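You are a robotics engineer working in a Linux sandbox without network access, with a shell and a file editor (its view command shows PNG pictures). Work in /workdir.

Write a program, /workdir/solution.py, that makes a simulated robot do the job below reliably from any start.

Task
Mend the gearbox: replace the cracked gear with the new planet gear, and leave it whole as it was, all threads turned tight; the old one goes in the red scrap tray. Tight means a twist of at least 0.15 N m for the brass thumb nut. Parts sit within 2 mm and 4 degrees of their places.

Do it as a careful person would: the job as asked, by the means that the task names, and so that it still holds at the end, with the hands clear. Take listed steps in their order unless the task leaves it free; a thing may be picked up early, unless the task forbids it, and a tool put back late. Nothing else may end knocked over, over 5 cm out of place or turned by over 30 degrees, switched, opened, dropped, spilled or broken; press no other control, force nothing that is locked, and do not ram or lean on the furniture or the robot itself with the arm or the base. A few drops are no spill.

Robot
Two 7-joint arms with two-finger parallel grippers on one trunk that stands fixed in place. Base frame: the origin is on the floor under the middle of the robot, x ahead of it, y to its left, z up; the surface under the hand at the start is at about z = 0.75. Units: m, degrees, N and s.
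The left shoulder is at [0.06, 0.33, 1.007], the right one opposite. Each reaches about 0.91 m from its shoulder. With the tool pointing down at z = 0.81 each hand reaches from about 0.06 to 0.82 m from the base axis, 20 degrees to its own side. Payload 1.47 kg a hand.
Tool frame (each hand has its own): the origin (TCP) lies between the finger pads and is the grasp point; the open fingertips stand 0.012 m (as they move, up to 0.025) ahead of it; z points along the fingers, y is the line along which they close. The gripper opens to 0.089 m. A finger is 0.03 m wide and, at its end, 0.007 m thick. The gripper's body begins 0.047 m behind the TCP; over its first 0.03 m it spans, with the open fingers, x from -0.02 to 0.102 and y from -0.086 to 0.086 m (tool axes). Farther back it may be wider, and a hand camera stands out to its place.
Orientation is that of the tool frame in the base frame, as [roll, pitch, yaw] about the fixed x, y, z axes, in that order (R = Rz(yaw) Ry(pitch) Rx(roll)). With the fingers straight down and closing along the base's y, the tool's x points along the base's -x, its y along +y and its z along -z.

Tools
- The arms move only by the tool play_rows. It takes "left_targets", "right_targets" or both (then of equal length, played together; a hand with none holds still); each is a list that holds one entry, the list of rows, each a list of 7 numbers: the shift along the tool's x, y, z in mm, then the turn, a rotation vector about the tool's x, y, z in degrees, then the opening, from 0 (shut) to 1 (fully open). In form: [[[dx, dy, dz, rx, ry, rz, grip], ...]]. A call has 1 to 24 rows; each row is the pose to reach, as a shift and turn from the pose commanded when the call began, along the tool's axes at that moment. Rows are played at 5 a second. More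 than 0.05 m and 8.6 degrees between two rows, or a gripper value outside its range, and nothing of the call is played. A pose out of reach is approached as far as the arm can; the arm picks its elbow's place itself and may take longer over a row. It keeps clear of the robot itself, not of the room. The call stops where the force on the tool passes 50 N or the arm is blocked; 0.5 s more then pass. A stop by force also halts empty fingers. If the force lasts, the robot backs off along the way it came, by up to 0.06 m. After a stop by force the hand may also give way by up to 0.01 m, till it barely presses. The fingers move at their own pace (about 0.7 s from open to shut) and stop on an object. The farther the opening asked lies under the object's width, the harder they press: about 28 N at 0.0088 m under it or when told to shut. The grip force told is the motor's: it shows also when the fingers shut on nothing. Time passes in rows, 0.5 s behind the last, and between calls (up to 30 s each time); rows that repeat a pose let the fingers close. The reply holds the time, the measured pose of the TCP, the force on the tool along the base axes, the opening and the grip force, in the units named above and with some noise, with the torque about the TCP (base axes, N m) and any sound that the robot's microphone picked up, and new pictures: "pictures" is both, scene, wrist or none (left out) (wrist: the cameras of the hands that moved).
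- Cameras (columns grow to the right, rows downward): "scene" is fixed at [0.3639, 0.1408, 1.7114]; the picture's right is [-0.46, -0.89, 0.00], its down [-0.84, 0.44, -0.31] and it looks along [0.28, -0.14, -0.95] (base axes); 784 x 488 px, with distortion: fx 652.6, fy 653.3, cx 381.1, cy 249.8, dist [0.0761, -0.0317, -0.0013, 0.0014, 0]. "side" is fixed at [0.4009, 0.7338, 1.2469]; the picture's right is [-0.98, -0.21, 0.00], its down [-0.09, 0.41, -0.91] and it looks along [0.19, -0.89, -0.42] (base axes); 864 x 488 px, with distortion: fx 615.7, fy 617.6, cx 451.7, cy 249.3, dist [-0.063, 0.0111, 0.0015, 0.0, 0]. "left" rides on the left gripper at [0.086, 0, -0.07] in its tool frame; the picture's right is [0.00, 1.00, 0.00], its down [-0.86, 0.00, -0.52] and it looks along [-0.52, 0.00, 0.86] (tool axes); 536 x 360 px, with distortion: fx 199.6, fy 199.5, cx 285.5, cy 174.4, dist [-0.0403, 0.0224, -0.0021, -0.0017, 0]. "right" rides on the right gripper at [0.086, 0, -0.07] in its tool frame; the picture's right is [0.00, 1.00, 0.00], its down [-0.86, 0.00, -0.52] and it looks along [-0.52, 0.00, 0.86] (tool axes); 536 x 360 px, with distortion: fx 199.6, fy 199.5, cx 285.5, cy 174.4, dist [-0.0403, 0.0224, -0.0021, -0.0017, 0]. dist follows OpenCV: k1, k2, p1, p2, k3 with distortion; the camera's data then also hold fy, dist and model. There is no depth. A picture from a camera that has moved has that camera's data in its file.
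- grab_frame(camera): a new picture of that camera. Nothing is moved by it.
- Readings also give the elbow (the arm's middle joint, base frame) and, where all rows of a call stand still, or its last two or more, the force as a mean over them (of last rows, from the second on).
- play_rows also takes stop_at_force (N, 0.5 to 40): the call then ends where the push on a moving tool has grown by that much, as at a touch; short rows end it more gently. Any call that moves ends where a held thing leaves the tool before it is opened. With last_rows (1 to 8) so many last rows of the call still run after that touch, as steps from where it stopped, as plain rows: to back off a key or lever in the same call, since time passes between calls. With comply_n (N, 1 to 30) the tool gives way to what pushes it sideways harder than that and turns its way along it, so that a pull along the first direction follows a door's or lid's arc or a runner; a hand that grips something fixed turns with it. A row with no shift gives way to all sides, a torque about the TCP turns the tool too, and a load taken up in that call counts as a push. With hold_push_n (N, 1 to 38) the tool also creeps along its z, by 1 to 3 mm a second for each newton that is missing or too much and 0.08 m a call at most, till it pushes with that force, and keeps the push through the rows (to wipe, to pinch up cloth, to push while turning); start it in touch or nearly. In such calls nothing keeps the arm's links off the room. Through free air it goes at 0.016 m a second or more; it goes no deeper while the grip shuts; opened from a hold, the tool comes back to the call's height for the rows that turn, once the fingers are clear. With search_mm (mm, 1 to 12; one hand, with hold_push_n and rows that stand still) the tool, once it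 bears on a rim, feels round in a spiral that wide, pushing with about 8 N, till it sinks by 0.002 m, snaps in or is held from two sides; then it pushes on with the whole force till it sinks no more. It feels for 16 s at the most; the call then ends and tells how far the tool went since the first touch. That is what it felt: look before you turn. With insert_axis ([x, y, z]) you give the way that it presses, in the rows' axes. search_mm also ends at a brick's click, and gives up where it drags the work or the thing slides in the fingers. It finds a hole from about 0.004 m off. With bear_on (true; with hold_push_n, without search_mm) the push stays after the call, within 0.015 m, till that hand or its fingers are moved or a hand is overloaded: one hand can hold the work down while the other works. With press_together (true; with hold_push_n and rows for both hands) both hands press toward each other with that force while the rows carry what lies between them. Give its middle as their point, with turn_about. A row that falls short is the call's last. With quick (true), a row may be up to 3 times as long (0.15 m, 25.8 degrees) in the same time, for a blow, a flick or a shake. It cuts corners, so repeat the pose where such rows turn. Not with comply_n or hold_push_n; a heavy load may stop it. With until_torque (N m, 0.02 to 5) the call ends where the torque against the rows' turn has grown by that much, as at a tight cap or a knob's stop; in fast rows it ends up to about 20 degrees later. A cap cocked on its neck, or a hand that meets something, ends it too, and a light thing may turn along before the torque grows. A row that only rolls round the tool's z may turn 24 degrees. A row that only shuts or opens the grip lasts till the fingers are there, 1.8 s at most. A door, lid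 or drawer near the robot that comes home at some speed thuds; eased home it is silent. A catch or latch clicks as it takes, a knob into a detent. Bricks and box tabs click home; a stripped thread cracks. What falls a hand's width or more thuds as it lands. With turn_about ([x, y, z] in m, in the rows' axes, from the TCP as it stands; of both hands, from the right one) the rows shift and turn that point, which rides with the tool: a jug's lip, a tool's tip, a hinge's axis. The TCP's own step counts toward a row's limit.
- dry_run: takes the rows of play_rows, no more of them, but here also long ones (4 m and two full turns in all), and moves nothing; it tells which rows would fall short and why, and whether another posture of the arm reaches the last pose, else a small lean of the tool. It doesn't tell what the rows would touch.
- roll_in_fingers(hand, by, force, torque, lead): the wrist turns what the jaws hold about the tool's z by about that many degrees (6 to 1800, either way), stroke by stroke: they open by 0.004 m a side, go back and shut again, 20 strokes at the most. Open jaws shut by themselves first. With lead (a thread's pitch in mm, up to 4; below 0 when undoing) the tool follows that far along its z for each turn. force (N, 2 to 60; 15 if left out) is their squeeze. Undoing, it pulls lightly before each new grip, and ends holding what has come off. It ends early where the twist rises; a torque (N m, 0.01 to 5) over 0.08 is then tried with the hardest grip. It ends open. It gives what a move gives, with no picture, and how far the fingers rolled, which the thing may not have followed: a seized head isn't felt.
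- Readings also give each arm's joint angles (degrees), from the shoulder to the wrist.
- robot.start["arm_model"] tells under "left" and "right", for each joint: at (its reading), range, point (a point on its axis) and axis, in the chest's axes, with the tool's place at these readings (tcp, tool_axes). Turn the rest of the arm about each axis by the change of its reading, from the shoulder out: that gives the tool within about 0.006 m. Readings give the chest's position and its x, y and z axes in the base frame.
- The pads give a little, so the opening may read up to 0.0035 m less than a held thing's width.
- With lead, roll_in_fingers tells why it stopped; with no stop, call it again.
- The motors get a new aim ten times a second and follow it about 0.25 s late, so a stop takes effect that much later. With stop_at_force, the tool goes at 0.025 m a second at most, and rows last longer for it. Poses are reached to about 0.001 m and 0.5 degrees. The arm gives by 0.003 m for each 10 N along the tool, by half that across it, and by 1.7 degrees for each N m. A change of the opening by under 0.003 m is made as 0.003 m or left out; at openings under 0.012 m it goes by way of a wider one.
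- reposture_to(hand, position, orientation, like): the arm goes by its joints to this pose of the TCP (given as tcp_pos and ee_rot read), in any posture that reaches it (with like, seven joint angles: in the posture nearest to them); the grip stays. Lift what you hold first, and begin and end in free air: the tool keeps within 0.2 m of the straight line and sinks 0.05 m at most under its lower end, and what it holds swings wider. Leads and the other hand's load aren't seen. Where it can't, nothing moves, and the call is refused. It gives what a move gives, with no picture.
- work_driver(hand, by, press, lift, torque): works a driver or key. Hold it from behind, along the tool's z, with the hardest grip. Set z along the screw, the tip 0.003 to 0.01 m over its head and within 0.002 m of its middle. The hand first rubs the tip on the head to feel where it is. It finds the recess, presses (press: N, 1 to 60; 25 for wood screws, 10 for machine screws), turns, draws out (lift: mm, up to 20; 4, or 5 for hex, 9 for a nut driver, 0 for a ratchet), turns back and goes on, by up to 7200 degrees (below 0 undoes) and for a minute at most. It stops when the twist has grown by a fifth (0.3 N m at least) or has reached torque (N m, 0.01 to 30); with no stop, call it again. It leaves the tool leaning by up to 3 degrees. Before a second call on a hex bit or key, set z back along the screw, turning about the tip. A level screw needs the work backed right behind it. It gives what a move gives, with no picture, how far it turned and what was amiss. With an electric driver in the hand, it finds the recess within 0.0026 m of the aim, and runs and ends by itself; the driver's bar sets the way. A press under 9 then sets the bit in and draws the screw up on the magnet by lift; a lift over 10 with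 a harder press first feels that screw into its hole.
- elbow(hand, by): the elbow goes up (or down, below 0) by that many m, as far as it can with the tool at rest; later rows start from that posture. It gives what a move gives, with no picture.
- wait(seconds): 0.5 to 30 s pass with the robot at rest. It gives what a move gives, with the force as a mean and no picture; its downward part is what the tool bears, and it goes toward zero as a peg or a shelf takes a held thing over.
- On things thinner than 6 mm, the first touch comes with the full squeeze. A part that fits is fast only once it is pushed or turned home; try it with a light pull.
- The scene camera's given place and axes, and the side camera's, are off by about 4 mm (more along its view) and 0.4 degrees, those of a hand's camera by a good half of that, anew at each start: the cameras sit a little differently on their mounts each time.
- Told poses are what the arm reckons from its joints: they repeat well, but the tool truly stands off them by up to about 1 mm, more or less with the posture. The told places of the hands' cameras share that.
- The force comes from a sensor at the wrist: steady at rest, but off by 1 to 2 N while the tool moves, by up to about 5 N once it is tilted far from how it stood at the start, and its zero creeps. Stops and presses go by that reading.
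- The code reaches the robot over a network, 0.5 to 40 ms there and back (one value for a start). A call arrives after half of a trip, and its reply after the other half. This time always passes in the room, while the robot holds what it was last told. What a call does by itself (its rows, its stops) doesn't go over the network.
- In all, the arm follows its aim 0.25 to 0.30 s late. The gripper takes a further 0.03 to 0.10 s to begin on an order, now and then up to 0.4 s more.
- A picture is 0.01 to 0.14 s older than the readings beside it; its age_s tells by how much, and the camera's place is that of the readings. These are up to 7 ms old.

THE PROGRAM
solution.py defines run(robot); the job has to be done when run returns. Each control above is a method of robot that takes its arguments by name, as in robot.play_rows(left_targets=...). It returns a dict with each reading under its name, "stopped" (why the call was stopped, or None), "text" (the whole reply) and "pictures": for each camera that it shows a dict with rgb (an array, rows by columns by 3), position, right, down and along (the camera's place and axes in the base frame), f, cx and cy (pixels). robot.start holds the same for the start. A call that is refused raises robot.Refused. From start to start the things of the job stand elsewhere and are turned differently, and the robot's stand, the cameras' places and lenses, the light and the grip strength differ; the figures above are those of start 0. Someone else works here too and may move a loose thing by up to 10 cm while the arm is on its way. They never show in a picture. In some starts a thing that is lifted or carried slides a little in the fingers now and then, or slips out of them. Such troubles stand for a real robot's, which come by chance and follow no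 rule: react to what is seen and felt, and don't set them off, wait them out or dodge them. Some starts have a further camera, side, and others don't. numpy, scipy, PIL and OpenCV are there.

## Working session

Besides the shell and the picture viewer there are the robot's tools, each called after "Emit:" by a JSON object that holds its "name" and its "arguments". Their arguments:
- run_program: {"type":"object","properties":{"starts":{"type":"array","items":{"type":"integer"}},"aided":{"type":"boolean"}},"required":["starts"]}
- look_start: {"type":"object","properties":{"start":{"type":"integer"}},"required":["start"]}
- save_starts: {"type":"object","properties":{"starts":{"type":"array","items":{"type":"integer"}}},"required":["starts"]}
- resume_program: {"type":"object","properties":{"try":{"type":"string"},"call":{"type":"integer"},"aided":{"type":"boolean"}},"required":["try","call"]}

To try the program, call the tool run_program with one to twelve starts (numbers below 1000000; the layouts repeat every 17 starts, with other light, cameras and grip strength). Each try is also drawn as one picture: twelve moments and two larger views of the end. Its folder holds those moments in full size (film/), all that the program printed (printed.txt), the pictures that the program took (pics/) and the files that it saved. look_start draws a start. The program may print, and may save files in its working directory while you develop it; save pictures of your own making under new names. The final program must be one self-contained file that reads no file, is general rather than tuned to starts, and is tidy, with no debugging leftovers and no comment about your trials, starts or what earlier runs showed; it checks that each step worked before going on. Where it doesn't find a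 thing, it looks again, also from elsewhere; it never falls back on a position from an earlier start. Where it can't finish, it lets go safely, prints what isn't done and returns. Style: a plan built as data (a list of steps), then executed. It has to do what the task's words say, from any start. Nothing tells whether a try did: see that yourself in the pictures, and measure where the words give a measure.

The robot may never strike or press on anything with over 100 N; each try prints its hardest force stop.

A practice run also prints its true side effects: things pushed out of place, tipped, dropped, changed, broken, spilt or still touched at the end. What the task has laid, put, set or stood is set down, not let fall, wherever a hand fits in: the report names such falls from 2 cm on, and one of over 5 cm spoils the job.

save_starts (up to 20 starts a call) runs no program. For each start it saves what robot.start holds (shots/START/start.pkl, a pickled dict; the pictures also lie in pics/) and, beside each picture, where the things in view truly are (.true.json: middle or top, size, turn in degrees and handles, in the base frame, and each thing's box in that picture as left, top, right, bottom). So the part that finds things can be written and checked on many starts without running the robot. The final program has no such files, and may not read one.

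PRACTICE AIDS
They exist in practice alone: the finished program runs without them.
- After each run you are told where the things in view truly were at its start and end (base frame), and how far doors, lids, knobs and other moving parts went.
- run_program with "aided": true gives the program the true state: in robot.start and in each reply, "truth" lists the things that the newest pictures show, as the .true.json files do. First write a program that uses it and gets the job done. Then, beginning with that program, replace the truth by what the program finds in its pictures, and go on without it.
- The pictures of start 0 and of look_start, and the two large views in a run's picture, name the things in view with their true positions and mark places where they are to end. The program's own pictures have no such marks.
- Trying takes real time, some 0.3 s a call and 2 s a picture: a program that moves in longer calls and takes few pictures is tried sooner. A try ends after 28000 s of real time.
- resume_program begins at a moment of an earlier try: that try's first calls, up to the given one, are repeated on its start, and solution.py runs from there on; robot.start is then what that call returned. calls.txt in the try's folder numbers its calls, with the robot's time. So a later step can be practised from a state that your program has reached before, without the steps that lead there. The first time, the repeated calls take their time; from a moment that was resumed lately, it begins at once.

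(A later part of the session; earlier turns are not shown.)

```bash
cd /workdir && cat src/60_steps.py src/70_plan.py
```

```text
# ---------------------------------------------------------------- the steps of the job

def tuck_elbows(shop):
    for arm in shop.arms:
        arm.tuck_elbow()


def find_gearbox(shop):
    """Pick out the blue cover, and choose the arm that is to work on the gearbox."""
    def pictures():
        shop.use(None)
        yield shop.fixed_view()
        for arm in shop.arms:
            yield arm.look()
        for arm in shop.arms:
            point = np.array([0.55, 0.1 * arm.side, BENCH_Z + 0.3])
            shop.use(arm).travel(point, arm.yaw_at(point, 30))
            yield arm.look()

    for view in pictures():
        for place in shop.cover.hints(view, np.array([0.55, 0, BENCH_Z + COVER_TOP - COVER_HEIGHT]), 0.35):
            shop.centre = at(place, BENCH_Z)
            for arm in shop.arms:
                far_side = at(place + 0.025 * unit(heading(place - arm.shoulder)), shop.ceiling)
                if arm.reaches(far_side, arm.yaw_at(place, 30)):
                    shop.main, arm.leans = arm, (-60, 35)
                    return
    raise Halt("no gearbox is to be seen within reach")


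def measure_gearbox(shop):
    """See the nuts from three sides and touch one: that gives the studs' places and the camera's true mount."""
    arm, sightings, ears = shop.use(shop.main), [], 0
    arm.opening, arm.mount, top = 0.6, np.zeros(6), None
    for swing in (30, 150, 270):
        yaw = arm.yaw_at(shop.centre, swing)
        arm.travel(at(shop.centre + 0.02 * unit(yaw), shop.ceiling), yaw)
        view = arm.look()
        for place in shop.cover.hints(view, shop.centre + UP * (COVER_TOP - COVER_HEIGHT), 0.03, 0.001)[:1]:
            top = at(place, shop.centre[2] + NUT_TOP)
            brass = Nut.colour(view.around(top, np.linspace(0.024, 0.036, 5))[0]).mean(1)
            shop.turn += wrap(ripple(brass, 3)[0] - shop.turn, 120)
            holes = [find_hole(view, stud, NUT_HOLE, 0.007, Nut.colour, rim=3.0) for stud in studs_of(top, shop.turn)]
            sightings += [(view, k, view.project(hole)) for k, hole in enumerate(holes) if hole is not None]
            ears += painted(view.around(at(top, shop.centre[2] + RING_TOP), [0.069, 0.071])[0], GREEN).mean(1)
            shop.centre = at(top, shop.centre[2])
    if len(sightings) < 7:
        raise Again("the nuts did not show clearly")
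    _, top, shop.turn, _ = calibrate(sightings, top, shop.turn, 0.005)

    nut = min(studs_of(top, shop.turn), key=lambda stud: apart(stud, arm.shoulder))
    yaw = arm.yaw_at(nut, 30)
    arm.opening = 0.0
    arm.travel(at(nut, shop.ceiling), yaw)
    arm.lower(nut + UP * 0.008, yaw)
    if not arm.touch(nut - UP * 0.008, yaw):
        raise Again("the nut was not where it seemed")
    top = at(top, arm.lowest)
    arm.rise(shop.ceiling)

    arm.mount, top, shop.turn, miss = calibrate(sightings, top, shop.turn, 0.0003)
    if miss > 2.5:
        raise Again("the pictures of the nuts do not agree")
    shop.centre, shop.ears = top - UP * NUT_TOP, ripple(ears, 2)[0]
    for number, nut in enumerate(shop.nuts):
        nut.seat = shop.stud(number, STUD_TOP)
        nut.stand(shop.stud(number, COVER_TOP), fitted=True)
    shop.cover.seat, shop.cover.turn = shop.centre + UP * PIN_TOP, shop.turn
    shop.cover.stand(shop.cover.seat, fitted=True)


def take_stock(shop):
    """Map the bench, find the tray and the new gear, and keep a place free for the cover."""
    views, wanted = [], (shop.tray, shop.new_gear)
    for view in shop.overviews(shop.main):
        views.append(view)
        shop.map_bench(views)
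        for part in wanted:
            seen = [(apart(hint, view.place), hint) for view in views for hint in shop.hints(part, view)[:1]]
            part.place = min(seen, key=lambda s: s[0], default=(0, None))[1]
        if len(views) > 3 and all(part.place is not None for part in wanted):
            for place, radius in [(part.place, part.radius) for part in wanted] + [(shop.centre, 0.075)]:
                shop.clutter &= shop.beyond(place, radius + 0.025)
            spot = shop.free_spot(shop.cover, shop.centre + [-0.03, 0, 0], lambda spot: shop.easy(shop.main, shop.cover, spot))
            if spot is not None:
                shop.kept[shop.cover] = spot
                return
    raise Halt("the scrap tray, the new gear or room for the cover is not to be seen")


def stroke_ends(arm, stud):
    """The least and the greatest yaw that the wrist allows over a stud."""
    return sorted(arm.yaw_at(stud, swing) for swing in (24, 336))


def on_thread(arm):
    """Pull lightly at the nut in the hand: one that is on its thread does not come along."""
    before = arm.tip[2]
    arm.play([[0, 0, -3, 0, 0, 0]])
    arm.held.fitted = arm.tip[2] - before < 0.0015
    if arm.held.fitted:
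        arm.play([[0, 0, 3, 0, 0, 0]])
    return arm.held.fitted


def grip_nut(shop, nut, yaw):
    """Take a nut that is on its stud, with the wrist rolled to `yaw`; if it is in the hand, it is let go first."""
    arm, tip = shop.use(shop.main), nut.place + UP * nut.clearance
    if arm.held:
        arm.held = None
        arm.grip(nut.opening)
        arm.spin(yaw - arm.yaw)
        arm.move(tip, yaw, 0)
    else:
        arm.opening = nut.opening
        arm.travel(at(tip, shop.ceiling), yaw)
        arm.lower(tip, yaw)
    arm.seize(nut)


def turn_nut(shop, nut, yaw, **stops):
    """Turn the nut in the hand till the hand stands at `yaw`, following the thread."""
    arm = shop.main
    before = arm.yaw
    stopped = arm.spin(yaw - before, rise=THREAD_PITCH * (yaw - before) / 360, **stops)
    height = nut.place[2] + THREAD_PITCH * (arm.yaw - before) / 360
    nut.place = at(nut.place, np.clip(height, shop.centre[2] + COVER_TOP, shop.centre[2] + STUD_TOP))
    return stopped


def take_off_nut(shop, number):
    arm, nut = shop.main, shop.nuts[number]
    first, last = stroke_ends(arm, nut.seat)
    for _ in range(12):
        if not nut.fitted:
            return
        grip_nut(shop, nut, first)
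        turn_nut(shop, nut, last)
        if not on_thread(arm):
            shop.put_aside(arm)
    raise Halt(f"{nut.name} does not come off")


def lift_out(shop, part, tip, yaw):
    """Take a part that sits on the pins, and draw it straight up."""
    arm = shop.use(shop.main)
    arm.opening = 0.28
    arm.travel(at(tip, shop.ceiling), yaw)
    arm.lower(tip, yaw)
    arm.seize(part)
    part.fitted = False
    if arm.move(at(tip, shop.passing_height(arm)), yaw, 0, step=0.005, stop_at_force=12):
        part.astray = True
        arm.release()
        raise Again(f"{part.name} sticks")


def handy_yaw(arm, point, yaws):
    """Of several yaws, the one that needs the least roll from the wrist's rest."""
    return min((yaw for yaw in yaws if 12 <= arm.swing(point, yaw) <= 348), key=lambda yaw: arm.swing(point, yaw))


def take_off_cover(shop):
    arm, cover = shop.main, shop.cover
    if cover.fitted:
        yaw = handy_yaw(arm, shop.centre, shop.turn + np.array([0, 120, 240]))
        lift_out(shop, cover, cover.place + cover.grip_circle * unit(yaw) + UP * 0.0015, yaw)
        shop.put_aside(arm)


def look_into_gearbox(shop):
    """A picture from straight above the gearbox."""
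    arm = shop.use(shop.main)
    yaw = arm.yaw_at(shop.centre, 30)
    arm.opening = 0.6
    arm.travel(at(shop.centre + 0.06 * unit(yaw), shop.ceiling), yaw)
    return arm.look()


def find_cracked_gear(shop):
    """The cracked gear is the one planet that has not the colour of the new one; the others show how the teeth mesh."""
    view, old, new = look_into_gearbox(shop), shop.old_gear, shop.new_gear
    seats = [shop.stud(k, PLATE_TOP) for k in range(3)]
    orange = [painted(view.around(seat + UP * TEETH_HEIGHT, [0.012, 0.014])[0], ORANGE).mean() for seat in seats]
    gap, *sound = np.argsort(orange)
    if not orange[gap] < 0.25 < orange[sound[0]]:
        raise Again("it is not clear which gear is the cracked one")
    shop.gap, old.seat, new.seat = int(gap), seats[gap], seats[gap]
    old.stand(old.seat, fitted=True)
    one, other = (new.teeth(view, seats[k]) - shop.turn - 120 * k for k in sound)
    new.mesh = one + wrap(other - one, new.PITCH) / 2


def gear_yaw(shop, gear):
    """The yaw with which a gear goes on or off its pin; the gear learns how it must sit in the fingers for that."""
    arm, seat, outward = shop.main, gear.seat, shop.turn + 120 * shop.gap
    yaw = handy_yaw(arm, seat, [outward, outward + 180])
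    gear.set_back, gear.swing = abs(gear.set_back) * (1 if yaw == outward else -1), arm.swing(seat, yaw)
    return yaw


def in_tray(shop):
    """Look whether the cracked gear lies in the tray."""
    return shop.tray.holds(shop.locate(shop.tray), shop.old_gear)


def scrap_cracked_gear(shop):
    arm, gear, tray = shop.main, shop.old_gear, shop.tray
    if in_tray(shop) and not gear.fitted:
        return
    if gear.fitted:
        yaw = gear_yaw(shop, gear)
        lift_out(shop, gear, gear.place - gear.set_back * unit(yaw) + UP * (TEETH_HEIGHT + 0.003), yaw)
        if shop.best_grip(arm, tray, 0) is None:
            shop.put_aside(arm, shop.arms)
    if not arm.held:
        gear.swing = 35.0
        shop.locate(gear)
        grips = (shop.best_grip(arm, gear, lean) for lean in LEANS for arm in shop.arms if shop.best_grip(arm, tray, lean))
        grip = next(filter(None, grips), None)
        if grip is None:
            shop.fetch(gear)
            shop.put_aside(shop.main, shop.arms)
            raise Again("no hand reached both the cracked gear and the tray")
        shop.take(gear, grip)
        arm = grip.arm
    _, _, tip, yaw, lean = shop.best_grip(arm, tray, round(arm.lean / 5) * 5)
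    arm.travel(at(tip, shop.passing_height(arm)), yaw, lean)
    found = tray.measure(arm.glance(), tray.place, 0.02)
    if found is None:
        raise Again("the tray is not where it was")
    tray.place, tray.turn = found
    shop.set_down(arm, tray.place + UP * TRAY_FLOOR)
    if not in_tray(shop):
        raise Again("the cracked gear is not to be seen in the tray")


def present(shop, place, yaw):
    """Bring the part in the main hand over a place, just above the studs, and see how it lies in the fingers."""
    arm, part = shop.main, shop.main.held
    arm.travel(at(arm.tip_for(place, yaw), shop.passing_height(arm)), yaw)
    found = part.measure_held(arm.glance(), *arm.grasp())
    if found is None:
        part.astray = True
        raise Again(f"{part.name} does not lie right in the fingers")
    arm.note_grasp(*found)


def feel_for_hole(arm, radius):
    arm.play([np.zeros(6)] * 4, hold_push_n=4, search_mm=radius)


def fit_new_gear(shop):
    arm, gear, seat = shop.main, shop.new_gear, shop.new_gear.seat
    if gear.fitted:
        return
    yaw = gear_yaw(shop, gear)
    shop.fetch(gear)
    present(shop, seat, yaw)
    yaw += wrap(gear.mesh - arm.lag, gear.PITCH)
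    aim = arm.tip_for(seat, yaw)
    arm.move(at(aim, arm.tip[2]), yaw, 0)
    arm.lower(aim + UP * (PIN_TOP - PLATE_TOP + 0.004), yaw)
    arm.touch(aim - UP * 0.003, yaw)
    if arm.tip[2] - aim[2] > TEETH_HEIGHT + 0.004:
        feel_for_hole(arm, 2)
        arm.touch(at(arm.tip, aim[2] - 0.003), yaw)
    for nudge in (3, -3, 6, -6, 9, -9):
        if arm.tip[2] - aim[2] > 0.002:
            arm.move(arm.tip + UP * 0.002)
            arm.move(arm.tip_for(at(seat, arm.grasp()[0][2]), yaw + nudge), yaw + nudge, 0)
            arm.touch(at(arm.tip, aim[2] - 0.003), yaw + nudge)
    if arm.tip[2] - aim[2] > 0.002:
        raise Again("the new gear does not go down on its pin")
    arm.release()
    gear.place, gear.fitted = seat, arm.touch(arm.tip - UP * 0.006, arm.yaw) and arm.lowest < seat[2] + TEETH_HEIGHT + 0.002
    gear.astray = not gear.fitted
    arm.rise(shop.ceiling)
    if gear.astray:
        raise Again("the new gear does not sit on the plate")


def fit_cover(shop):
    arm, cover, seat = shop.main, shop.cover, shop.cover.seat
    if cover.fitted:
        return
    yaw = handy_yaw(arm, seat, shop.turn + np.array([0, 120, 240]))
    cover.swing = arm.swing(seat, yaw)
    shop.fetch(cover)
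    present(shop, seat, yaw)
    yaw += wrap(shop.turn - yaw - arm.lag, 120)
    lean = arm.upright if abs(arm.upright) > 1.5 else 0
    aim = arm.tip_for(seat, yaw, lean)
    arm.move(at(aim, arm.tip[2] - 0.001), yaw, lean)
    arm.touch(aim - UP * 0.003, yaw, lean)
    if arm.tip[2] - aim[2] > 0.002:
        feel_for_hole(arm, 3)
        arm.touch(at(arm.tip, aim[2] - 0.003), yaw, lean)
    if arm.tip[2] - aim[2] > 0.002:
        raise Again("the cover does not go down on the studs")
    arm.release()
    arm.rise(shop.centre[2] + STUD_TOP + 0.015)
    top = shop.centre + UP * COVER_TOP
    arm.opening = 0.0
    arm.move(at(top, arm.tip[2]), yaw, 0)
    cover.fitted = arm.touch(top - UP * 0.005, yaw, force=4) and arm.lowest < top[2] + 0.002
    cover.place, cover.turn, cover.astray = seat, shop.turn, not cover.fitted
    arm.rise(shop.ceiling)
    if cover.astray:
        raise Again("the cover does not sit on the pins")


def start_nut(shop, nut, stud):
    """Set the nut in the hand on its stud and turn it till it has caught the thread."""
    arm = shop.main
    last, first = stroke_ends(arm, stud)
    for searching in (False, True, True):
        present(shop, stud, first)
        aim = arm.tip_for(stud, first)
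        arm.move(aim + UP * 0.003, first, 0)
        if arm.touch(aim - UP * 0.005, first, force=2):
            if searching:
                feel_for_hole(arm, 3)
            arm.play([[0, 0, 1, 0, 0, 0]])
            nut.place = stud
            turn_nut(shop, nut, last, until_torque=0.1)
            if on_thread(arm):
                return
    raise Again(f"{nut.name} did not catch its thread")


def twist_home(arm):
    """Tighten in small steps. Returns the greatest twist felt, which stays small if the nut is not yet down."""
    most = 0.0
    for count in range(16):
        arm.spin(-4, step=2)
        twist = arm.read("torque")[2]
        if twist > TWIST or (most > 0.17 and twist < most - 0.02) or (count > 9 and most < 0.05):
            return max(most, twist)
        most = max(most, twist)
    return most


def screw_on_nut(shop, number):
    arm, nut = shop.main, shop.nuts[number]
    last, first = stroke_ends(arm, nut.seat)
    if nut.fitted:
        grip_nut(shop, nut, first)
        turn_nut(shop, nut, last, until_torque=0.1)
        on_thread(arm)
    else:
        nut.swing = arm.swing(nut.seat, first)
        shop.fetch(nut)
    if not nut.fitted:
        start_nut(shop, nut, nut.seat)
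    for _ in range(12):
        grip_nut(shop, nut, first)
        if turn_nut(shop, nut, last, until_torque=0.1):
            if arm.yaw - last < 70:
                grip_nut(shop, nut, first)
            if twist_home(arm) > 0.165:
                break
    else:
        raise Halt(f"{nut.name} does not get tight")
    if nut.place[2] > shop.centre[2] + COVER_TOP + 0.0015:
        take_off_nut(shop, number)
        raise Again(f"{nut.name} jammed before it was down")
    arm.held = None
    arm.grip(nut.opening)
    arm.rise(shop.ceiling)


def look_over(shop):
    """Check that every nut shows where it belongs, and that the cracked gear is still in the tray."""
    scrap_cracked_gear(shop)
    view = look_into_gearbox(shop)
    for number, nut in enumerate(shop.nuts):
        if nut.measure(view, shop.stud(number, COVER_TOP), 0.003) is None:
            raise Again(f"{nut.name} does not show in its place")


def stand_back(shop):
    shop.use(None)

# ---------------------------------------------------------------- the plan

def make_plan(swapped=False):
    """The job as a list of steps: what each does, the function that does it, and that function's arguments.

    With `swapped`, the new gear is in already, and the gearbox is only opened and closed once more.
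    """
    prepare = [
        ("tuck the elbows in", tuck_elbows),
        ("find the gearbox", find_gearbox),
        ("measure the gearbox", measure_gearbox),
        ("find the tray, the new gear and room to work", take_stock),
    ]
    open_up = [
        *[(f"take off nut {k + 1}", take_off_nut, k) for k in range(3)],
        ("take off the cover", take_off_cover),
    ]
    swap = [
        ("find the cracked gear", find_cracked_gear),
        ("put the cracked gear in the tray", scrap_cracked_gear),
        ("fit the new gear", fit_new_gear),
    ]
    close_up = [
        ("put the cover back", fit_cover),
        *[(f"screw on nut {k + 1} and tighten it", screw_on_nut, k) for k in range(3)],
        ("look the work over", look_over),
        ("stand back", stand_back),
    ]
    return open_up + close_up if swapped else prepare + open_up + swap + close_up


def clear_hands(shop):
    """Bring both hands up out of the work, empty and at ease: what they hold is put down on the bench."""
    for arm in shop.arms:
        if arm.held and arm.held.fitted:
            arm.release()
        if shop.centre is not None and arm.tip[2] < shop.ceiling - 0.003:
            arm.rise(shop.ceiling, stop_at_force=15)
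        if arm.cramped:
            arm.park()
            arm.tuck_elbow()
        if arm.held:
            shop.put_aside(arm)


def attempt(shop, step, arguments):
    """Do one step with empty hands and nothing lying astray, and try afresh after a mishap."""
    for _ in range(8):
        try:
            clear_hands(shop)
            for part in shop.parts:
                if part.astray:
                    retrieve(shop, part)
            return step(shop, *arguments)
        except Again as mishap:
            reason = mishap
            print(f"trying again: {mishap}")
    raise Halt(reason)


def give_up(shop):
    """Let go of everything, on the bench or else on whatever is below, and stand back."""
    troubles = (Again, Halt, shop.robot.Refused)
    with suppress(*troubles):
        clear_hands(shop)
    for arm in shop.arms:
        with suppress(*troubles):
            if arm.held:
                arm.move(at(arm.tip, BENCH_Z), step=0.005, stop_at_force=3)
                arm.release()
        with suppress(*troubles):
            arm.park()


def run(robot):
    shop, plan, reopened = Workshop(robot), make_plan(), 0
    while plan:
        _, step, *arguments = plan[0]
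        try:
            attempt(shop, step, arguments)
            plan.pop(0)
        except (Halt, robot.Refused) as reason:
            if isinstance(reason, Trapped) and reopened < 2:
                print(f"opening the gearbox again: {reason}")
                plan, reopened = make_plan(swapped=True), reopened + 1
            else:
                give_up(shop)
                print(f"stopped: {reason}; not done: {', '.join(name for name, *_ in plan)}")
                return
    print("the gearbox is mended")
```

```bash
cd /workdir && cat src/90_dev.py ev.py summ.py ed.py; cat tools.py
```

```text
# ======== development harness (not part of the final program)
import pickle as _pk, base64 as _b64, traceback as _tb, time as _time, io as _io
_LOG = open('log.txt', 'w', buffering=1)
def _r(v):
    if isinstance(v, np.ndarray): return np.array2string(v * (1000 if v.shape == (3,) else 1), precision=1, suppress_small=True, max_line_width=300, threshold=12)
    if isinstance(v, (float, np.floating)): return f'{v:.4g}'
    if isinstance(v, (list, tuple)): return '(' + ','.join(_r(x) for x in v[:6]) + ')'
    if isinstance(v, (Part, Arm)): return v.name.replace('the ', '')
    if isinstance(v, Rotation): return 'axis' + np.array2string(v.apply(UP), precision=2)
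    if isinstance(v, View): return f"pic{v.picture.get('_n')}"
    if isinstance(v, Workshop) or callable(v): return ''
    return str(v)[:80]
class _Proxy:
    def __init__(s, robot): s._robot, s.n, s.start, s.Refused, s.truth, s.t, s.elb = robot, 0, robot.start, robot.Refused, {}, 0, 0
    def __getattr__(s, name):
        def call(**k):
            o = getattr(s._robot, name)(**k); s.n += 1; s.t = o.get('time', s.t)
            h = k.get('hand') or ('left' if 'left_targets' in k else 'right')
            line = f"    #{s.n} t{s.t:.0f} {name[:4]} "
            if h + '_tcp_pos' in o:
                rows = k.get(h + '_targets', [[[]]])[0]
                line += f"{h[0]} n{len(rows)} {np.round(rows[-1], 1).tolist()} -> {np.round(np.array(o[h + '_tcp_pos']) * 1000, 1).tolist()} {o[h + '_ee_rot']} F{o[h + '_force']} T{o[h + '_torque'][2]} w{o[h + '_gripper_width'] * 1000:.1f} j{[round(x) for x in o[h + '_joint angles']]}"
                s.elb = min(s.elb, o['right_elbow'][1])
            line += ' ' + ' '.join(f'{a}={b}' for a, b in k.items() if a not in ('left_targets', 'right_targets', 'position', 'orientation', 'like', 'hand'))
            extra = ' | '.join(l for l in o['text'].split('\n') if l and not l.startswith(('left_', 'right_', 'chest', 'time', 'left j', 'right j', 'truth', 'picture', 'Picture')))
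            _LOG.write(line + (' || ' + extra[:330] if extra else '') + '\n')
            for c, P in (o.get('pictures') or {}).items():
                P['_n'] = s.n
                _pk.dump({'pic': {**P, 'rgb': cv2.imencode('.png', P['rgb'])[1]}, 'last': {a: b for a, b in o.items() if a not in ('pictures', 'arm_model')}}, open(f'p{s.n}.pkl', 'wb'))
                if o.get('truth'): _LOG.write('      truth ' + '; '.join(f"{t['name'][:7]} {[round(1000 * x) for x in t['centre']]} {t['yaw']:.0f}/{t['tilt']:.0f}" for t in o['truth'] if 'centre' in t and t['name'].split()[-1] in ('gear', 'nut', 'cover', 'tray')) + '\n')
            return o
        return call
def _trace(owner, name):
    f = owner[name] if isinstance(owner, dict) else owner.__dict__[name]
    def g(*a, **k):
        t = _time.process_time()
        try: out = f(*a, **k)
        except Exception as e:
            _LOG.write(f"  {name}({','.join(_r(x) for x in a)}) !! {e!r}\n"); raise
        _LOG.write(f"  {name}({','.join(_r(x) for x in a)}) = {_r(out)} [{_time.process_time() - t:.1f}s]\n")
        return out
    owner.__setitem__(name, g) if isinstance(owner, dict) else setattr(owner, name, g)
for _o, _names in [(globals(), TRACE_FUNCS), (Workshop, TRACE_SHOP)] + [(c, 'measure measure_held hints teeth') for c in (Part, Nut, Gear, Cover, Tray)]:
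    for _n in _names.split():
        if _n in (_o if isinstance(_o, dict) else _o.__dict__): _trace(_o, _n)
def _dump(shop):
    ids = {id(x): ('part', i) for i, x in enumerate(shop.parts)}; ids.update({id(x): ('arm', i) for i, x in enumerate(shop.arms)})
    def enc(v):
        if id(v) in ids: return {'@': ids[id(v)]}
        if isinstance(v, dict): return {'D': [(enc(a), enc(b)) for a, b in v.items()]}
        if isinstance(v, list): return [enc(x) for x in v]
        return v
    keep = lambda o: {k: enc(v) for k, v in vars(o).items() if k not in ('robot', 'readings', 'grid') and not isinstance(v, View)}
    return [keep(o) for o in (shop, *shop.arms, *shop.parts)]
def _restore(shop, state):
    objs = [shop, *shop.arms, *shop.parts]; T = {'part': list(shop.parts), 'arm': list(shop.arms)}
    def dec(v):
        if isinstance(v, dict): return T[v['@'][0]][v['@'][1]] if '@' in v else {dec(a): dec(b) for a, b in v['D']}
        return [dec(x) for x in v] if isinstance(v, list) else v
    for o, d in zip(objs, state): vars(o).update({k: dec(v) for k, v in d.items() if k != 'paint'})
    t = np.arange(-160, 161) * 0.002
    shop.grid = shop.centre + np.stack([*np.meshgrid(t, t), np.zeros((321, 321))], -1)
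_attempt, _run, _make_plan, _step = attempt, run, make_plan, [0]
def make_plan(swapped=False): return _make_plan(True) if swapped else _make_plan()[FIRST:LAST]
def attempt(shop, step, arguments):
    import zlib
    i = FIRST + _step[0]; _step[0] += 1
    if STATE and i == FIRST: _restore(shop, _pk.loads(zlib.decompress(_b64.b64decode(STATE))))
    _LOG.write(f'STEP {i} {step.__name__}{arguments} after call {shop.robot.n} t{shop.robot.t:.0f}\n')
    open(f'state{i}.txt', 'w').write(_b64.b64encode(zlib.compress(_pk.dumps(_dump(shop)))).decode())
    return _attempt(shop, globals().get('dev_' + step.__name__, step), arguments)
_print = print
def print(*a): _LOG.write('PRINT ' + ' '.join(map(str, a)) + '\n'); _print(' '.join(map(str, a))[:110])
def run(robot):
    p = _Proxy(robot); p.n = CALL0
    try: _run(p)
    except Exception: _LOG.write(_tb.format_exc()); _print(_tb.format_exc()[-300:])
    _print(f't={p.t:.0f} calls={p.n} right elbow min {p.elb}')
#!/usr/bin/env python3
"""ev.py RUN [from_line to_line]: the events of a run"""
import sys,re,glob
for d in sorted(glob.glob(f'runs/{sys.argv[1]}' + ('' if 'start' in sys.argv[1] else '_start*')),key=lambda d:int(d.split('start')[1])):
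    L=open(d+'/log.txt').read().split('\n'); print('==',d); tr=''; step=''; fit=''
    for i,l in enumerate(L):
        if l.startswith('      truth'): tr=l
        elif l.startswith('STEP'): step=l.split()[1]
        elif l.startswith('  fit_pose'):
            fit=re.sub(r' +',' ',l.split(' = ')[-1])
            nxt=next(x for x in L[i+1:] if not x.startswith(('    #','      truth')))
            if not nxt.startswith(('  fit_pose','  survey')):
                import numpy as np
                m=re.search(r'\[([^\]]*)\],axis',fit); p=np.array(m.group(1).split(),float)
                ts=[(t,np.array(eval(t[t.index('['):t.index(']')+1]))) for t in tr[12:].split('; ')]
                print('  fit',fit[:-7],'| true',min(ts,key=lambda t:np.linalg.norm(t[1]-p-[0,0,6]))[0])
        elif l.startswith(('INJ','PRINT','  best_pinch','Traceback')) or ('!!' in l and 'slipped' not in l):
            if 'slipped' in l and L[i-1].startswith(('INJ','  ')) and any(x.startswith('INJ') for x in L[i-6:i]): continue
            print(f' {i+1}[{step}]',re.sub(r' +',' ',l)[:150])
        elif 'leant' in l or 'blocked' in l or 'out of reach' in l or 'short' in l: print(f' {i+1}[{step}]',l.split()[0],l.split('||')[-1][:130])
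#!/usr/bin/env python3
import sys,glob,re
for d in sorted(glob.glob(f'runs/{sys.argv[1]}_start*'),key=lambda d:int(d.split('start')[1])):
    L=open(d+'/log.txt').read().split('\n'); step=''; ev=[]
    for l in L:
        if l.startswith('STEP'): step=l.split()[1]
        elif l.startswith('PRINT'): ev.append(f'[{step}] '+l[6:].split('; not done')[0])
        elif 'leant' in l or 'blocked' in l or 'out of reach' in l: ev.append(f'[{step}] {l.split()[0]} '+l.split('||')[1][:70])
        elif l.startswith('Traceback'): ev.append(f'[{step}] CRASH '+L[-2])
    tw=re.findall(r'twist_home.* = (\S+)','\n'.join(L)); srch=len(re.findall('search_mm=','\n'.join(L)))
    print(d[5:],'twist',[round(float(t),2) for t in tw],'searches',srch,'|',' '.join(ev))
def rep(path, *pairs):
    path='/workdir/src/'+path; s=open(path).read()
    for a,b in zip(pairs[::2],pairs[1::2]):
        assert s.count(a)==1,(path,s.count(a),a[:70]); s=s.replace(a,b)
    open(path,'w').write(s)
def between(path, start, end, new):
    path='/workdir/src/'+path; s=open(path).read()
    assert s.count(start)==1,(path,s.count(start),start); i=s.index(start); j=s.index(end,i+len(start)) if end else len(s)
    open(path,'w').write(s[:i]+new+s[j:])
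import cv2, numpy as np
def crop(path, box, s, out):
    im=cv2.imread(path); l,t,r,b=box
    cv2.imwrite(out, cv2.resize(im[t:b,l:r],None,fx=s,fy=s,interpolation=cv2.INTER_CUBIC))
def sheet(paths,out,s=1.5,cols=2,box=None,labels=True):
    ims=[]
    for p in paths:
        im=cv2.imread(p) if isinstance(p,str) else p
        if box: l,t,r,b=box; im=im[t:b,l:r]
        im=cv2.resize(im,None,fx=s,fy=s,interpolation=cv2.INTER_CUBIC)
        if labels and isinstance(p,str): cv2.putText(im,p.split('/')[-1][:-4],(4,16),0,0.5,(0,255,255),1)
        ims.append(im)
    H=max(i.shape[0] for i in ims); W=max(i.shape[1] for i in ims)
    ims=[cv2.copyMakeBorder(i,0,H-i.shape[0],0,W-i.shape[1],0) for i in ims]
    while len(ims)%cols: ims.append(ims[0]*0)
    cv2.imwrite(out,np.vstack([np.hstack(ims[i:i+cols]) for i in range(0,len(ims),cols)]))
def pic(run,n):
    import pickle
    d=pickle.load(open(f'/workdir/runs/{run}/p{n}.pkl','rb')); P=d['pic']; P['rgb']=cv2.imdecode(P['rgb'],1); return P,d['last']
def state(run,k):
    import pickle,zlib,base64
    return pickle.loads(zlib.decompress(base64.b64decode(open(f'/workdir/runs/{run}/state{k}.txt').read())))
```

Emit:
{"name": "run_program", "arguments": {"starts": [2,4,6,9,13,15,16,10], "aided": true}}

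```text
start 2: the program ran to its end; ended at 1157 s after 642 calls; force stops 0; side effects: none; picture: runs/017_start2/film.png
truly, at the start (base frame, m): sun gear middle [0.586, 0.08, 0.811], turned -90.0 degrees; planet gear middle [0.616, 0.08, 0.811], turned 10.0 degrees; planet gear middle [0.574, -0.02, 0.762], turned 117.0 degrees; planet gear middle [0.571, 0.054, 0.811], turned -110.0 degrees; ring gear middle [0.586, 0.08, 0.811], turned -90.0 degrees; gearbox cover middle [0.586, 0.08, 0.826], turned -90.0 degrees; brass thumb nut middle [0.616, 0.08, 0.837], turned -90.0 degrees; brass thumb nut middle [0.571, 0.106, 0.837], turned -90.0 degrees; brass thumb nut middle [0.571, 0.054, 0.837], turned -90.0 degrees; cracked gear middle [0.571, 0.106, 0.811], turned 130.0 degrees; scrap top [0.716, -0.09, 0.756], turned -90.0 degrees; nozzle case middle [0.471, 0.415, 0.773], turned -90.0 degrees; glue stick middle [0.561, 0.415, 0.793], turned -90.0 degrees; grease pot middle [0.471, 0.495, 0.771], turned -90.0 degrees; cleaner bottle middle [0.561, 0.495, 0.8], turned -90.0 degrees; red scrap tray middle [0.716, -0.09, 0.763], turned -90.0 degrees
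truly, at the end (base frame, m): sun gear middle [0.586, 0.08, 0.811], turned -90.0 degrees; planet gear middle [0.616, 0.08, 0.811], turned 10.0 degrees; planet gear middle [0.571, 0.106, 0.811], turned 150.0 degrees; planet gear middle [0.571, 0.054, 0.811], turned -109.0 degrees; ring gear middle [0.586, 0.08, 0.811], turned -90.0 degrees; gearbox cover middle [0.586, 0.081, 0.826], turned 30.0 degrees; brass thumb nut middle [0.616, 0.08, 0.837], turned -14.0 degrees; brass thumb nut middle [0.571, 0.106, 0.837], turned -39.0 degrees; brass thumb nut middle [0.571, 0.054, 0.837], turned -25.0 degrees; cracked gear middle [0.711, -0.092, 0.766], turned 96.0 degrees; scrap top [0.716, -0.09, 0.756], turned -90.0 degrees; nozzle case middle [0.471, 0.415, 0.773], turned -90.0 degrees; glue stick middle [0.561, 0.415, 0.793], turned -90.0 degrees; grease pot middle [0.471, 0.495, 0.771], turned -90.0 degrees; cleaner bottle middle [0.561, 0.495, 0.8], turned -90.0 degrees
trying again: the cover slipped out of the fingers
trying again: the new gear slipped out of the fingers
trying again: the cover slipped out of the fingers
trying again: the third nut slipped out of the fingers
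the gearbox is mended
t=1157 calls=642 right elbow min -0.368

start 4: the program ran to its end; ended at 1047 s after 594 calls; force stops 0; side effects: none; picture: runs/017_start4/film.png
truly, at the start (base frame, m): sun gear middle [0.636, -0.02, 0.811], turned -90.0 degrees; planet gear middle [0.666, -0.02, 0.811], turned 10.0 degrees; planet gear middle [0.585, -0.1, 0.762], turned 173.0 degrees; planet gear middle [0.621, -0.046, 0.811], turned -110.0 degrees; ring gear middle [0.636, -0.02, 0.811], turned -90.0 degrees; gearbox cover middle [0.636, -0.02, 0.826], turned -90.0 degrees; brass thumb nut middle [0.666, -0.02, 0.837], turned -90.0 degrees; brass thumb nut middle [0.621, 0.006, 0.837], turned -90.0 degrees; brass thumb nut middle [0.621, -0.046, 0.837], turned -90.0 degrees; cracked gear middle [0.621, 0.006, 0.811], turned 130.0 degrees; scrap top [0.766, -0.19, 0.756], turned -90.0 degrees; nozzle case middle [0.521, 0.315, 0.773], turned -90.0 degrees; glue stick middle [0.611, 0.315, 0.793], turned -90.0 degrees; grease pot middle [0.521, 0.395, 0.771], turned -90.0 degrees; cleaner bottle middle [0.611, 0.395, 0.8], turned -90.0 degrees
truly, at the end (base frame, m): sun gear middle [0.636, -0.02, 0.811], turned -89.0 degrees; planet gear middle [0.666, -0.02, 0.811], turned 11.0 degrees; planet gear middle [0.621, 0.006, 0.811], turned -150.0 degrees; planet gear middle [0.621, -0.046, 0.811], turned -110.0 degrees; ring gear middle [0.636, -0.02, 0.811], turned -90.0 degrees; gearbox cover middle [0.636, -0.02, 0.826], turned -90.0 degrees; brass thumb nut middle [0.666, -0.02, 0.837], turned 39.0 degrees; brass thumb nut middle [0.621, 0.006, 0.837], turned -30.0 degrees; brass thumb nut middle [0.621, -0.046, 0.837], turned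 -36.0 degrees; cracked gear middle [0.766, -0.188, 0.766], turned -149.0 degrees; scrap top [0.766, -0.19, 0.756], turned -90.0 degrees; nozzle case middle [0.521, 0.315, 0.773], turned -90.0 degrees; grease pot middle [0.521, 0.395, 0.771], turned -90.0 degrees; glue stick middle [0.611, 0.315, 0.793], turned -90.0 degrees; cleaner bottle middle [0.611, 0.395, 0.8], turned -90.0 degrees
trying again: the first nut slipped out of the fingers
trying again: the cracked gear slipped out of the fingers
trying again: the new gear slipped out of the fingers
trying again: the second nut slipped out of the fingers
trying again: the third nut slipped out of the fingers
the gearbox is mended
t=1047 calls=594 right elbow min -0.4312

start 6: the program ran to its end; ended at 423 s after 260 calls; force stops 0; side effects: none; picture: runs/017_start6/film.png
truly, at the start (base frame, m): sun gear middle [0.586, 0.08, 0.811], turned -90.0 degrees; planet gear middle [0.616, 0.08, 0.811], turned 10.0 degrees; planet gear middle [0.551, -0.126, 0.762], turned 149.0 degrees; planet gear middle [0.571, 0.054, 0.811], turned -110.0 degrees; ring gear middle [0.586, 0.08, 0.811], turned -90.0 degrees; gearbox cover middle [0.586, 0.08, 0.826], turned -90.0 degrees; brass thumb nut middle [0.616, 0.08, 0.837], turned -90.0 degrees; brass thumb nut middle [0.571, 0.106, 0.837], turned -90.0 degrees; brass thumb nut middle [0.571, 0.054, 0.837], turned -90.0 degrees; cracked gear middle [0.571, 0.106, 0.811], turned 130.0 degrees; scrap top [0.69, 0.083, 0.756], turned 80.0 degrees; nozzle case middle [0.471, 0.415, 0.773], turned -90.0 degrees; glue stick middle [0.561, 0.415, 0.793], turned -90.0 degrees; red scrap tray middle [0.69, 0.083, 0.763], turned 80.0 degrees; grease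 pot middle [0.471, 0.495, 0.771], turned -90.0 degrees; cleaner bottle middle [0.561, 0.495, 0.8], turned -90.0 degrees
truly, at the end (base frame, m): sun gear middle [0.586, 0.08, 0.811], turned -88.0 degrees; planet gear middle [0.616, 0.08, 0.811], turned 10.0 degrees; planet gear middle [0.571, 0.106, 0.811], turned 170.0 degrees; planet gear middle [0.571, 0.054, 0.811], turned -110.0 degrees; ring gear middle [0.586, 0.08, 0.811], turned -90.0 degrees; gearbox cover middle [0.526, 0.23, 0.756], turned -80.0 degrees; brass thumb nut middle [0.637, 0.2, 0.759], turned -111.0 degrees; brass thumb nut middle [0.487, 0.14, 0.759], turned -82.0 degrees; brass thumb nut middle [0.486, 0.009, 0.759], turned -114.0 degrees; cracked gear middle [0.692, 0.081, 0.766], turned 35.0 degrees; scrap top [0.69, 0.083, 0.756], turned 80.0 degrees; glue stick middle [0.561, 0.415, 0.793], turned -90.0 degrees
trying again: the new gear slipped out of the fingers
stopped: no hand can get at the new gear; not done: fit the new gear, put the cover back, screw on nut 1 and t
t=423 calls=260 right elbow min -0.3169

start 9: the program ran to its end; ended at 1309 s after 697 calls; force stops 0; side effects: none; picture: runs/017_start9/film.png
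truly, at the start (base frame, m): sun gear middle [0.586, 0.08, 0.811], turned -90.0 degrees; planet gear middle [0.616, 0.08, 0.811], turned 10.0 degrees; planet gear middle [0.581, 0.179, 0.762], turned -20.0 degrees; planet gear middle [0.571, 0.054, 0.811], turned -110.0 degrees; ring gear middle [0.586, 0.08, 0.811], turned -90.0 degrees; gearbox cover middle [0.586, 0.08, 0.826], turned -90.0 degrees; brass thumb nut middle [0.616, 0.08, 0.837], turned -90.0 degrees; brass thumb nut middle [0.571, 0.106, 0.837], turned -90.0 degrees; brass thumb nut middle [0.571, 0.054, 0.837], turned -90.0 degrees; cracked gear middle [0.571, 0.106, 0.811], turned 130.0 degrees; scrap top [0.506, -0.053, 0.756], turned 55.0 degrees; nozzle case middle [0.471, 0.415, 0.773], turned -90.0 degrees; glue stick middle [0.561, 0.415, 0.793], turned -90.0 degrees; grease pot middle [0.471, 0.495, 0.771], turned -90.0 degrees; red scrap tray middle [0.506, -0.053, 0.763], turned 55.0 degrees; cleaner bottle middle [0.561, 0.495, 0.8], turned -90.0 degrees
truly, at the end (base frame, m): sun gear middle [0.586, 0.08, 0.811], turned -93.0 degrees; planet gear middle [0.616, 0.08, 0.811], turned 15.0 degrees; planet gear middle [0.571, 0.106, 0.811], turned -150.0 degrees; planet gear middle [0.571, 0.054, 0.811], turned -110.0 degrees; ring gear middle [0.585, 0.081, 0.811], turned -89.0 degrees; gearbox cover middle [0.586, 0.08, 0.826], turned -90.0 degrees; brass thumb nut middle [0.616, 0.08, 0.837], turned -21.0 degrees; brass thumb nut middle [0.571, 0.106, 0.837], turned 43.0 degrees; brass thumb nut middle [0.571, 0.054, 0.837], turned -45.0 degrees; cracked gear middle [0.507, -0.056, 0.766], turned 127.0 degrees; scrap top [0.506, -0.053, 0.756], turned 55.0 degrees; nozzle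 case middle [0.471, 0.415, 0.773], turned -90.0 degrees; glue stick middle [0.561, 0.415, 0.793], turned -90.0 degrees; grease pot middle [0.471, 0.495, 0.771], turned -90.0 degrees; cleaner bottle middle [0.561, 0.495, 0.8], turned -90.0 degrees
trying again: the cover slipped out of the fingers
trying again: the cracked gear slipped out of the fingers
trying again: the fingers did not get hold of the cracked gear
trying again: the new gear slipped out of the fingers
trying again: the cover slipped out of the fingers
trying again: the second nut slipped out of the fingers
the gearbox is mended
t=1309 calls=697 right elbow min -0.356

start 13: the program ran to its end; ended at 405 s after 237 calls; force stops 0; side effects: none; picture: runs/017_start13/film.png
truly, at the start (base frame, m): sun gear middle [0.586, -0.02, 0.811], turned -90.0 degrees; planet gear middle [0.616, -0.02, 0.811], turned 10.0 degrees; planet gear middle [0.426, -0.091, 0.76], turned 101.0 degrees; planet gear middle [0.571, -0.046, 0.811], turned -110.0 degrees; ring gear middle [0.586, -0.02, 0.811], turned -90.0 degrees; gearbox cover middle [0.586, -0.02, 0.826], turned -90.0 degrees; brass thumb nut middle [0.616, -0.02, 0.837], turned -90.0 degrees; brass thumb nut middle [0.571, 0.006, 0.837], turned -90.0 degrees; brass thumb nut middle [0.571, -0.046, 0.837], turned -90.0 degrees; cracked gear middle [0.571, 0.006, 0.811], turned 130.0 degrees; scrap top [0.543, 0.101, 0.756], turned -17.0 degrees; nozzle case middle [0.471, 0.315, 0.773], turned -90.0 degrees; glue stick middle [0.561, 0.315, 0.793], turned -90.0 degrees; red scrap tray middle [0.543, 0.101, 0.763], turned -17.0 degrees; grease pot middle [0.471, 0.395, 0.771], turned -90.0 degrees; cleaner bottle middle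 [0.561, 0.395, 0.8], turned -90.0 degrees
truly, at the end (base frame, m): sun gear middle [0.586, -0.02, 0.811], turned -89.0 degrees; planet gear middle [0.616, -0.02, 0.811], turned 10.0 degrees; planet gear middle [0.426, -0.091, 0.76], turned 101.0 degrees; planet gear middle [0.571, -0.046, 0.811], turned -110.0 degrees; ring gear middle [0.586, -0.02, 0.811], turned -90.0 degrees; gearbox cover middle [0.386, 0.01, 0.754], turned -100.0 degrees; brass thumb nut middle [0.646, 0.101, 0.759], turned -91.0 degrees; brass thumb nut middle [0.426, 0.1, 0.757], turned -64.0 degrees; brass thumb nut middle [0.486, -0.12, 0.759], turned -75.0 degrees; cracked gear middle [0.571, 0.006, 0.811], turned 130.0 degrees; scrap top [0.543, 0.101, 0.756], turned -17.0 degrees; nozzle case middle [0.471, 0.315, 0.773], turned -90.0 degrees; glue stick middle [0.561, 0.315, 0.793], turned -90.0 degrees; grease pot middle [0.471, 0.395, 0.771], turned -90.0 degrees; cleaner bottle middle [0.561, 0.395, 0.8], turned -90.0 degrees
trying again: the cracked gear slipped out of the fingers
stopped: no hand can get at the cracked gear; not done: put the cracked gear in the tray, fit the new gear, pu
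t=405 calls=237 right elbow min -0.447

start 15: the program ran to its end; ended at 552 s after 311 calls; force stops 0; side effects: none; picture: runs/017_start15/film.png
truly, at the start (base frame, m): sun gear middle [0.586, 0.08, 0.811], turned -90.0 degrees; planet gear middle [0.616, 0.08, 0.811], turned 10.0 degrees; planet gear middle [0.532, -0.181, 0.762], turned -137.0 degrees; planet gear middle [0.571, 0.054, 0.811], turned -110.0 degrees; ring gear middle [0.586, 0.08, 0.811], turned -90.0 degrees; gearbox cover middle [0.586, 0.08, 0.826], turned -90.0 degrees; brass thumb nut middle [0.616, 0.08, 0.837], turned -90.0 degrees; brass thumb nut middle [0.571, 0.106, 0.837], turned -90.0 degrees; brass thumb nut middle [0.571, 0.054, 0.837], turned -90.0 degrees; cracked gear middle [0.571, 0.106, 0.811], turned 130.0 degrees; scrap top [0.705, -0.014, 0.756], turned -99.0 degrees; red scrap tray middle [0.705, -0.014, 0.763], turned -99.0 degrees; nozzle case middle [0.471, 0.415, 0.773], turned -90.0 degrees
truly, at the end (base frame, m): sun gear middle [0.586, 0.08, 0.811], turned -90.0 degrees; planet gear middle [0.616, 0.08, 0.811], turned 11.0 degrees; planet gear middle [0.571, 0.106, 0.821], turned -118.0 degrees; planet gear middle [0.571, 0.054, 0.811], turned -110.0 degrees; ring gear middle [0.586, 0.081, 0.811], turned -90.0 degrees; gearbox cover middle [0.527, -0.07, 0.756], turned -106.0 degrees; brass thumb nut middle [0.627, 0.21, 0.759], turned -85.0 degrees; brass thumb nut middle [0.487, 0.15, 0.759], turned -75.0 degrees; brass thumb nut middle [0.485, 0.02, 0.759], turned 54.0 degrees; cracked gear middle [0.701, -0.014, 0.766], turned 120.0 degrees; scrap top [0.705, -0.014, 0.756], turned -99.0 degrees
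trying again: the cracked gear slipped out of the fingers
trying again: the new gear slipped out of the fingers
stopped: no hand can get at the new gear; not done: fit the new gear, put the cover back, screw on nut 1 and t
t=552 calls=311 right elbow min -0.3711

start 16: the program ran to its end; ended at 672 s after 359 calls; force stops 0; side effects: none; picture: runs/017_start16/film.png
truly, at the start (base frame, m): sun gear middle [0.586, 0.08, 0.811], turned -90.0 degrees; planet gear middle [0.616, 0.08, 0.811], turned 10.0 degrees; planet gear middle [0.534, -0.052, 0.762], turned -134.0 degrees; planet gear middle [0.571, 0.054, 0.811], turned -110.0 degrees; ring gear middle [0.586, 0.08, 0.811], turned -90.0 degrees; gearbox cover middle [0.586, 0.08, 0.826], turned -90.0 degrees; brass thumb nut middle [0.616, 0.08, 0.837], turned -90.0 degrees; brass thumb nut middle [0.571, 0.106, 0.837], turned -90.0 degrees; brass thumb nut middle [0.571, 0.054, 0.837], turned -90.0 degrees; cracked gear middle [0.571, 0.106, 0.811], turned 130.0 degrees; scrap top [0.636, -0.097, 0.756], turned -8.0 degrees; nozzle case middle [0.471, 0.415, 0.773], turned -90.0 degrees
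truly, at the end (base frame, m): sun gear middle [0.586, 0.08, 0.811], turned -88.0 degrees; planet gear middle [0.616, 0.08, 0.811], turned 10.0 degrees; planet gear middle [0.571, 0.106, 0.821], turned -145.0 degrees; planet gear middle [0.571, 0.054, 0.811], turned -111.0 degrees; ring gear middle [0.586, 0.08, 0.811], turned -90.0 degrees; gearbox cover middle [0.527, 0.23, 0.756], turned -80.0 degrees; brass thumb nut middle [0.636, 0.199, 0.759], turned -97.0 degrees; brass thumb nut middle [0.486, 0.14, 0.759], turned -82.0 degrees; brass thumb nut middle [0.485, 0.009, 0.759], turned -115.0 degrees; cracked gear middle [0.637, -0.096, 0.766], turned -149.0 degrees; scrap top [0.641, -0.098, 0.756], turned -12.0 degrees; glue stick middle [0.561, 0.415, 0.793], turned -90.0 degrees
trying again: the cracked gear slipped out of the fingers
trying again: the cracked gear sticks
trying again: the new gear slipped out of the fingers
stopped: no hand can get at the new gear; not done: fit the new gear, put the cover back, screw on nut 1 and t
t=672 calls=359 right elbow min -0.377

start 10: the program ran to its end; ended at 994 s after 489 calls; force stops 0; side effects: none; picture: runs/017_start10/film.png
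truly, at the start (base frame, m): sun gear middle [0.586, 0.03, 0.811], turned -90.0 degrees; planet gear middle [0.616, 0.03, 0.811], turned 10.0 degrees; planet gear middle [0.516, -0.05, 0.762], turned 154.0 degrees; planet gear middle [0.571, 0.004, 0.811], turned -110.0 degrees; ring gear middle [0.586, 0.03, 0.811], turned -90.0 degrees; gearbox cover middle [0.586, 0.03, 0.826], turned -90.0 degrees; brass thumb nut middle [0.616, 0.03, 0.837], turned -90.0 degrees; brass thumb nut middle [0.571, 0.056, 0.837], turned -90.0 degrees; brass thumb nut middle [0.571, 0.004, 0.837], turned -90.0 degrees; cracked gear middle [0.571, 0.056, 0.811], turned 130.0 degrees; scrap top [0.695, 0.026, 0.756], turned 145.0 degrees; nozzle case middle [0.471, 0.365, 0.773], turned -90.0 degrees; glue stick middle [0.561, 0.365, 0.793], turned -90.0 degrees; grease pot middle [0.471, 0.445, 0.771], turned -90.0 degrees; cleaner bottle middle [0.561, 0.445, 0.8], turned -90.0 degrees; red scrap tray middle [0.695, 0.026, 0.763], turned 145.0 degrees
truly, at the end (base frame, m): sun gear middle [0.586, 0.03, 0.811], turned -81.0 degrees; planet gear middle [0.616, 0.03, 0.811], turned 6.0 degrees; planet gear middle [0.516, -0.05, 0.762], turned 154.0 degrees; planet gear middle [0.571, 0.005, 0.811], turned -116.0 degrees; ring gear middle [0.586, 0.031, 0.811], turned -92.0 degrees; gearbox cover middle [0.522, 0.18, 0.756], turned -115.0 degrees; brass thumb nut middle [0.646, 0.151, 0.759], turned -143.0 degrees; brass thumb nut middle [0.485, 0.091, 0.759], turned -71.0 degrees; brass thumb nut middle [0.436, 0.041, 0.757], turned -8.0 degrees; cracked gear middle [0.571, 0.056, 0.811], turned 124.0 degrees; scrap top [0.695, 0.026, 0.756], turned 145.0 degrees; nozzle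 case middle [0.471, 0.365, 0.773], turned -90.0 degrees; glue stick middle [0.561, 0.365, 0.793], turned -90.0 degrees; cleaner bottle middle [0.561, 0.445, 0.8], turned -90.0 degrees
trying again: the third nut slipped out of the fingers
trying again: the cover slipped out of the fingers
trying again: the cracked gear slipped out of the fingers
trying again: the fingers did not get hold of the cracked gear
stopped: no hand can get at the cracked gear; not done: put the cracked gear in the tray, fit the new gear, pu
t=994 calls=489 right elbow min -0.386
```

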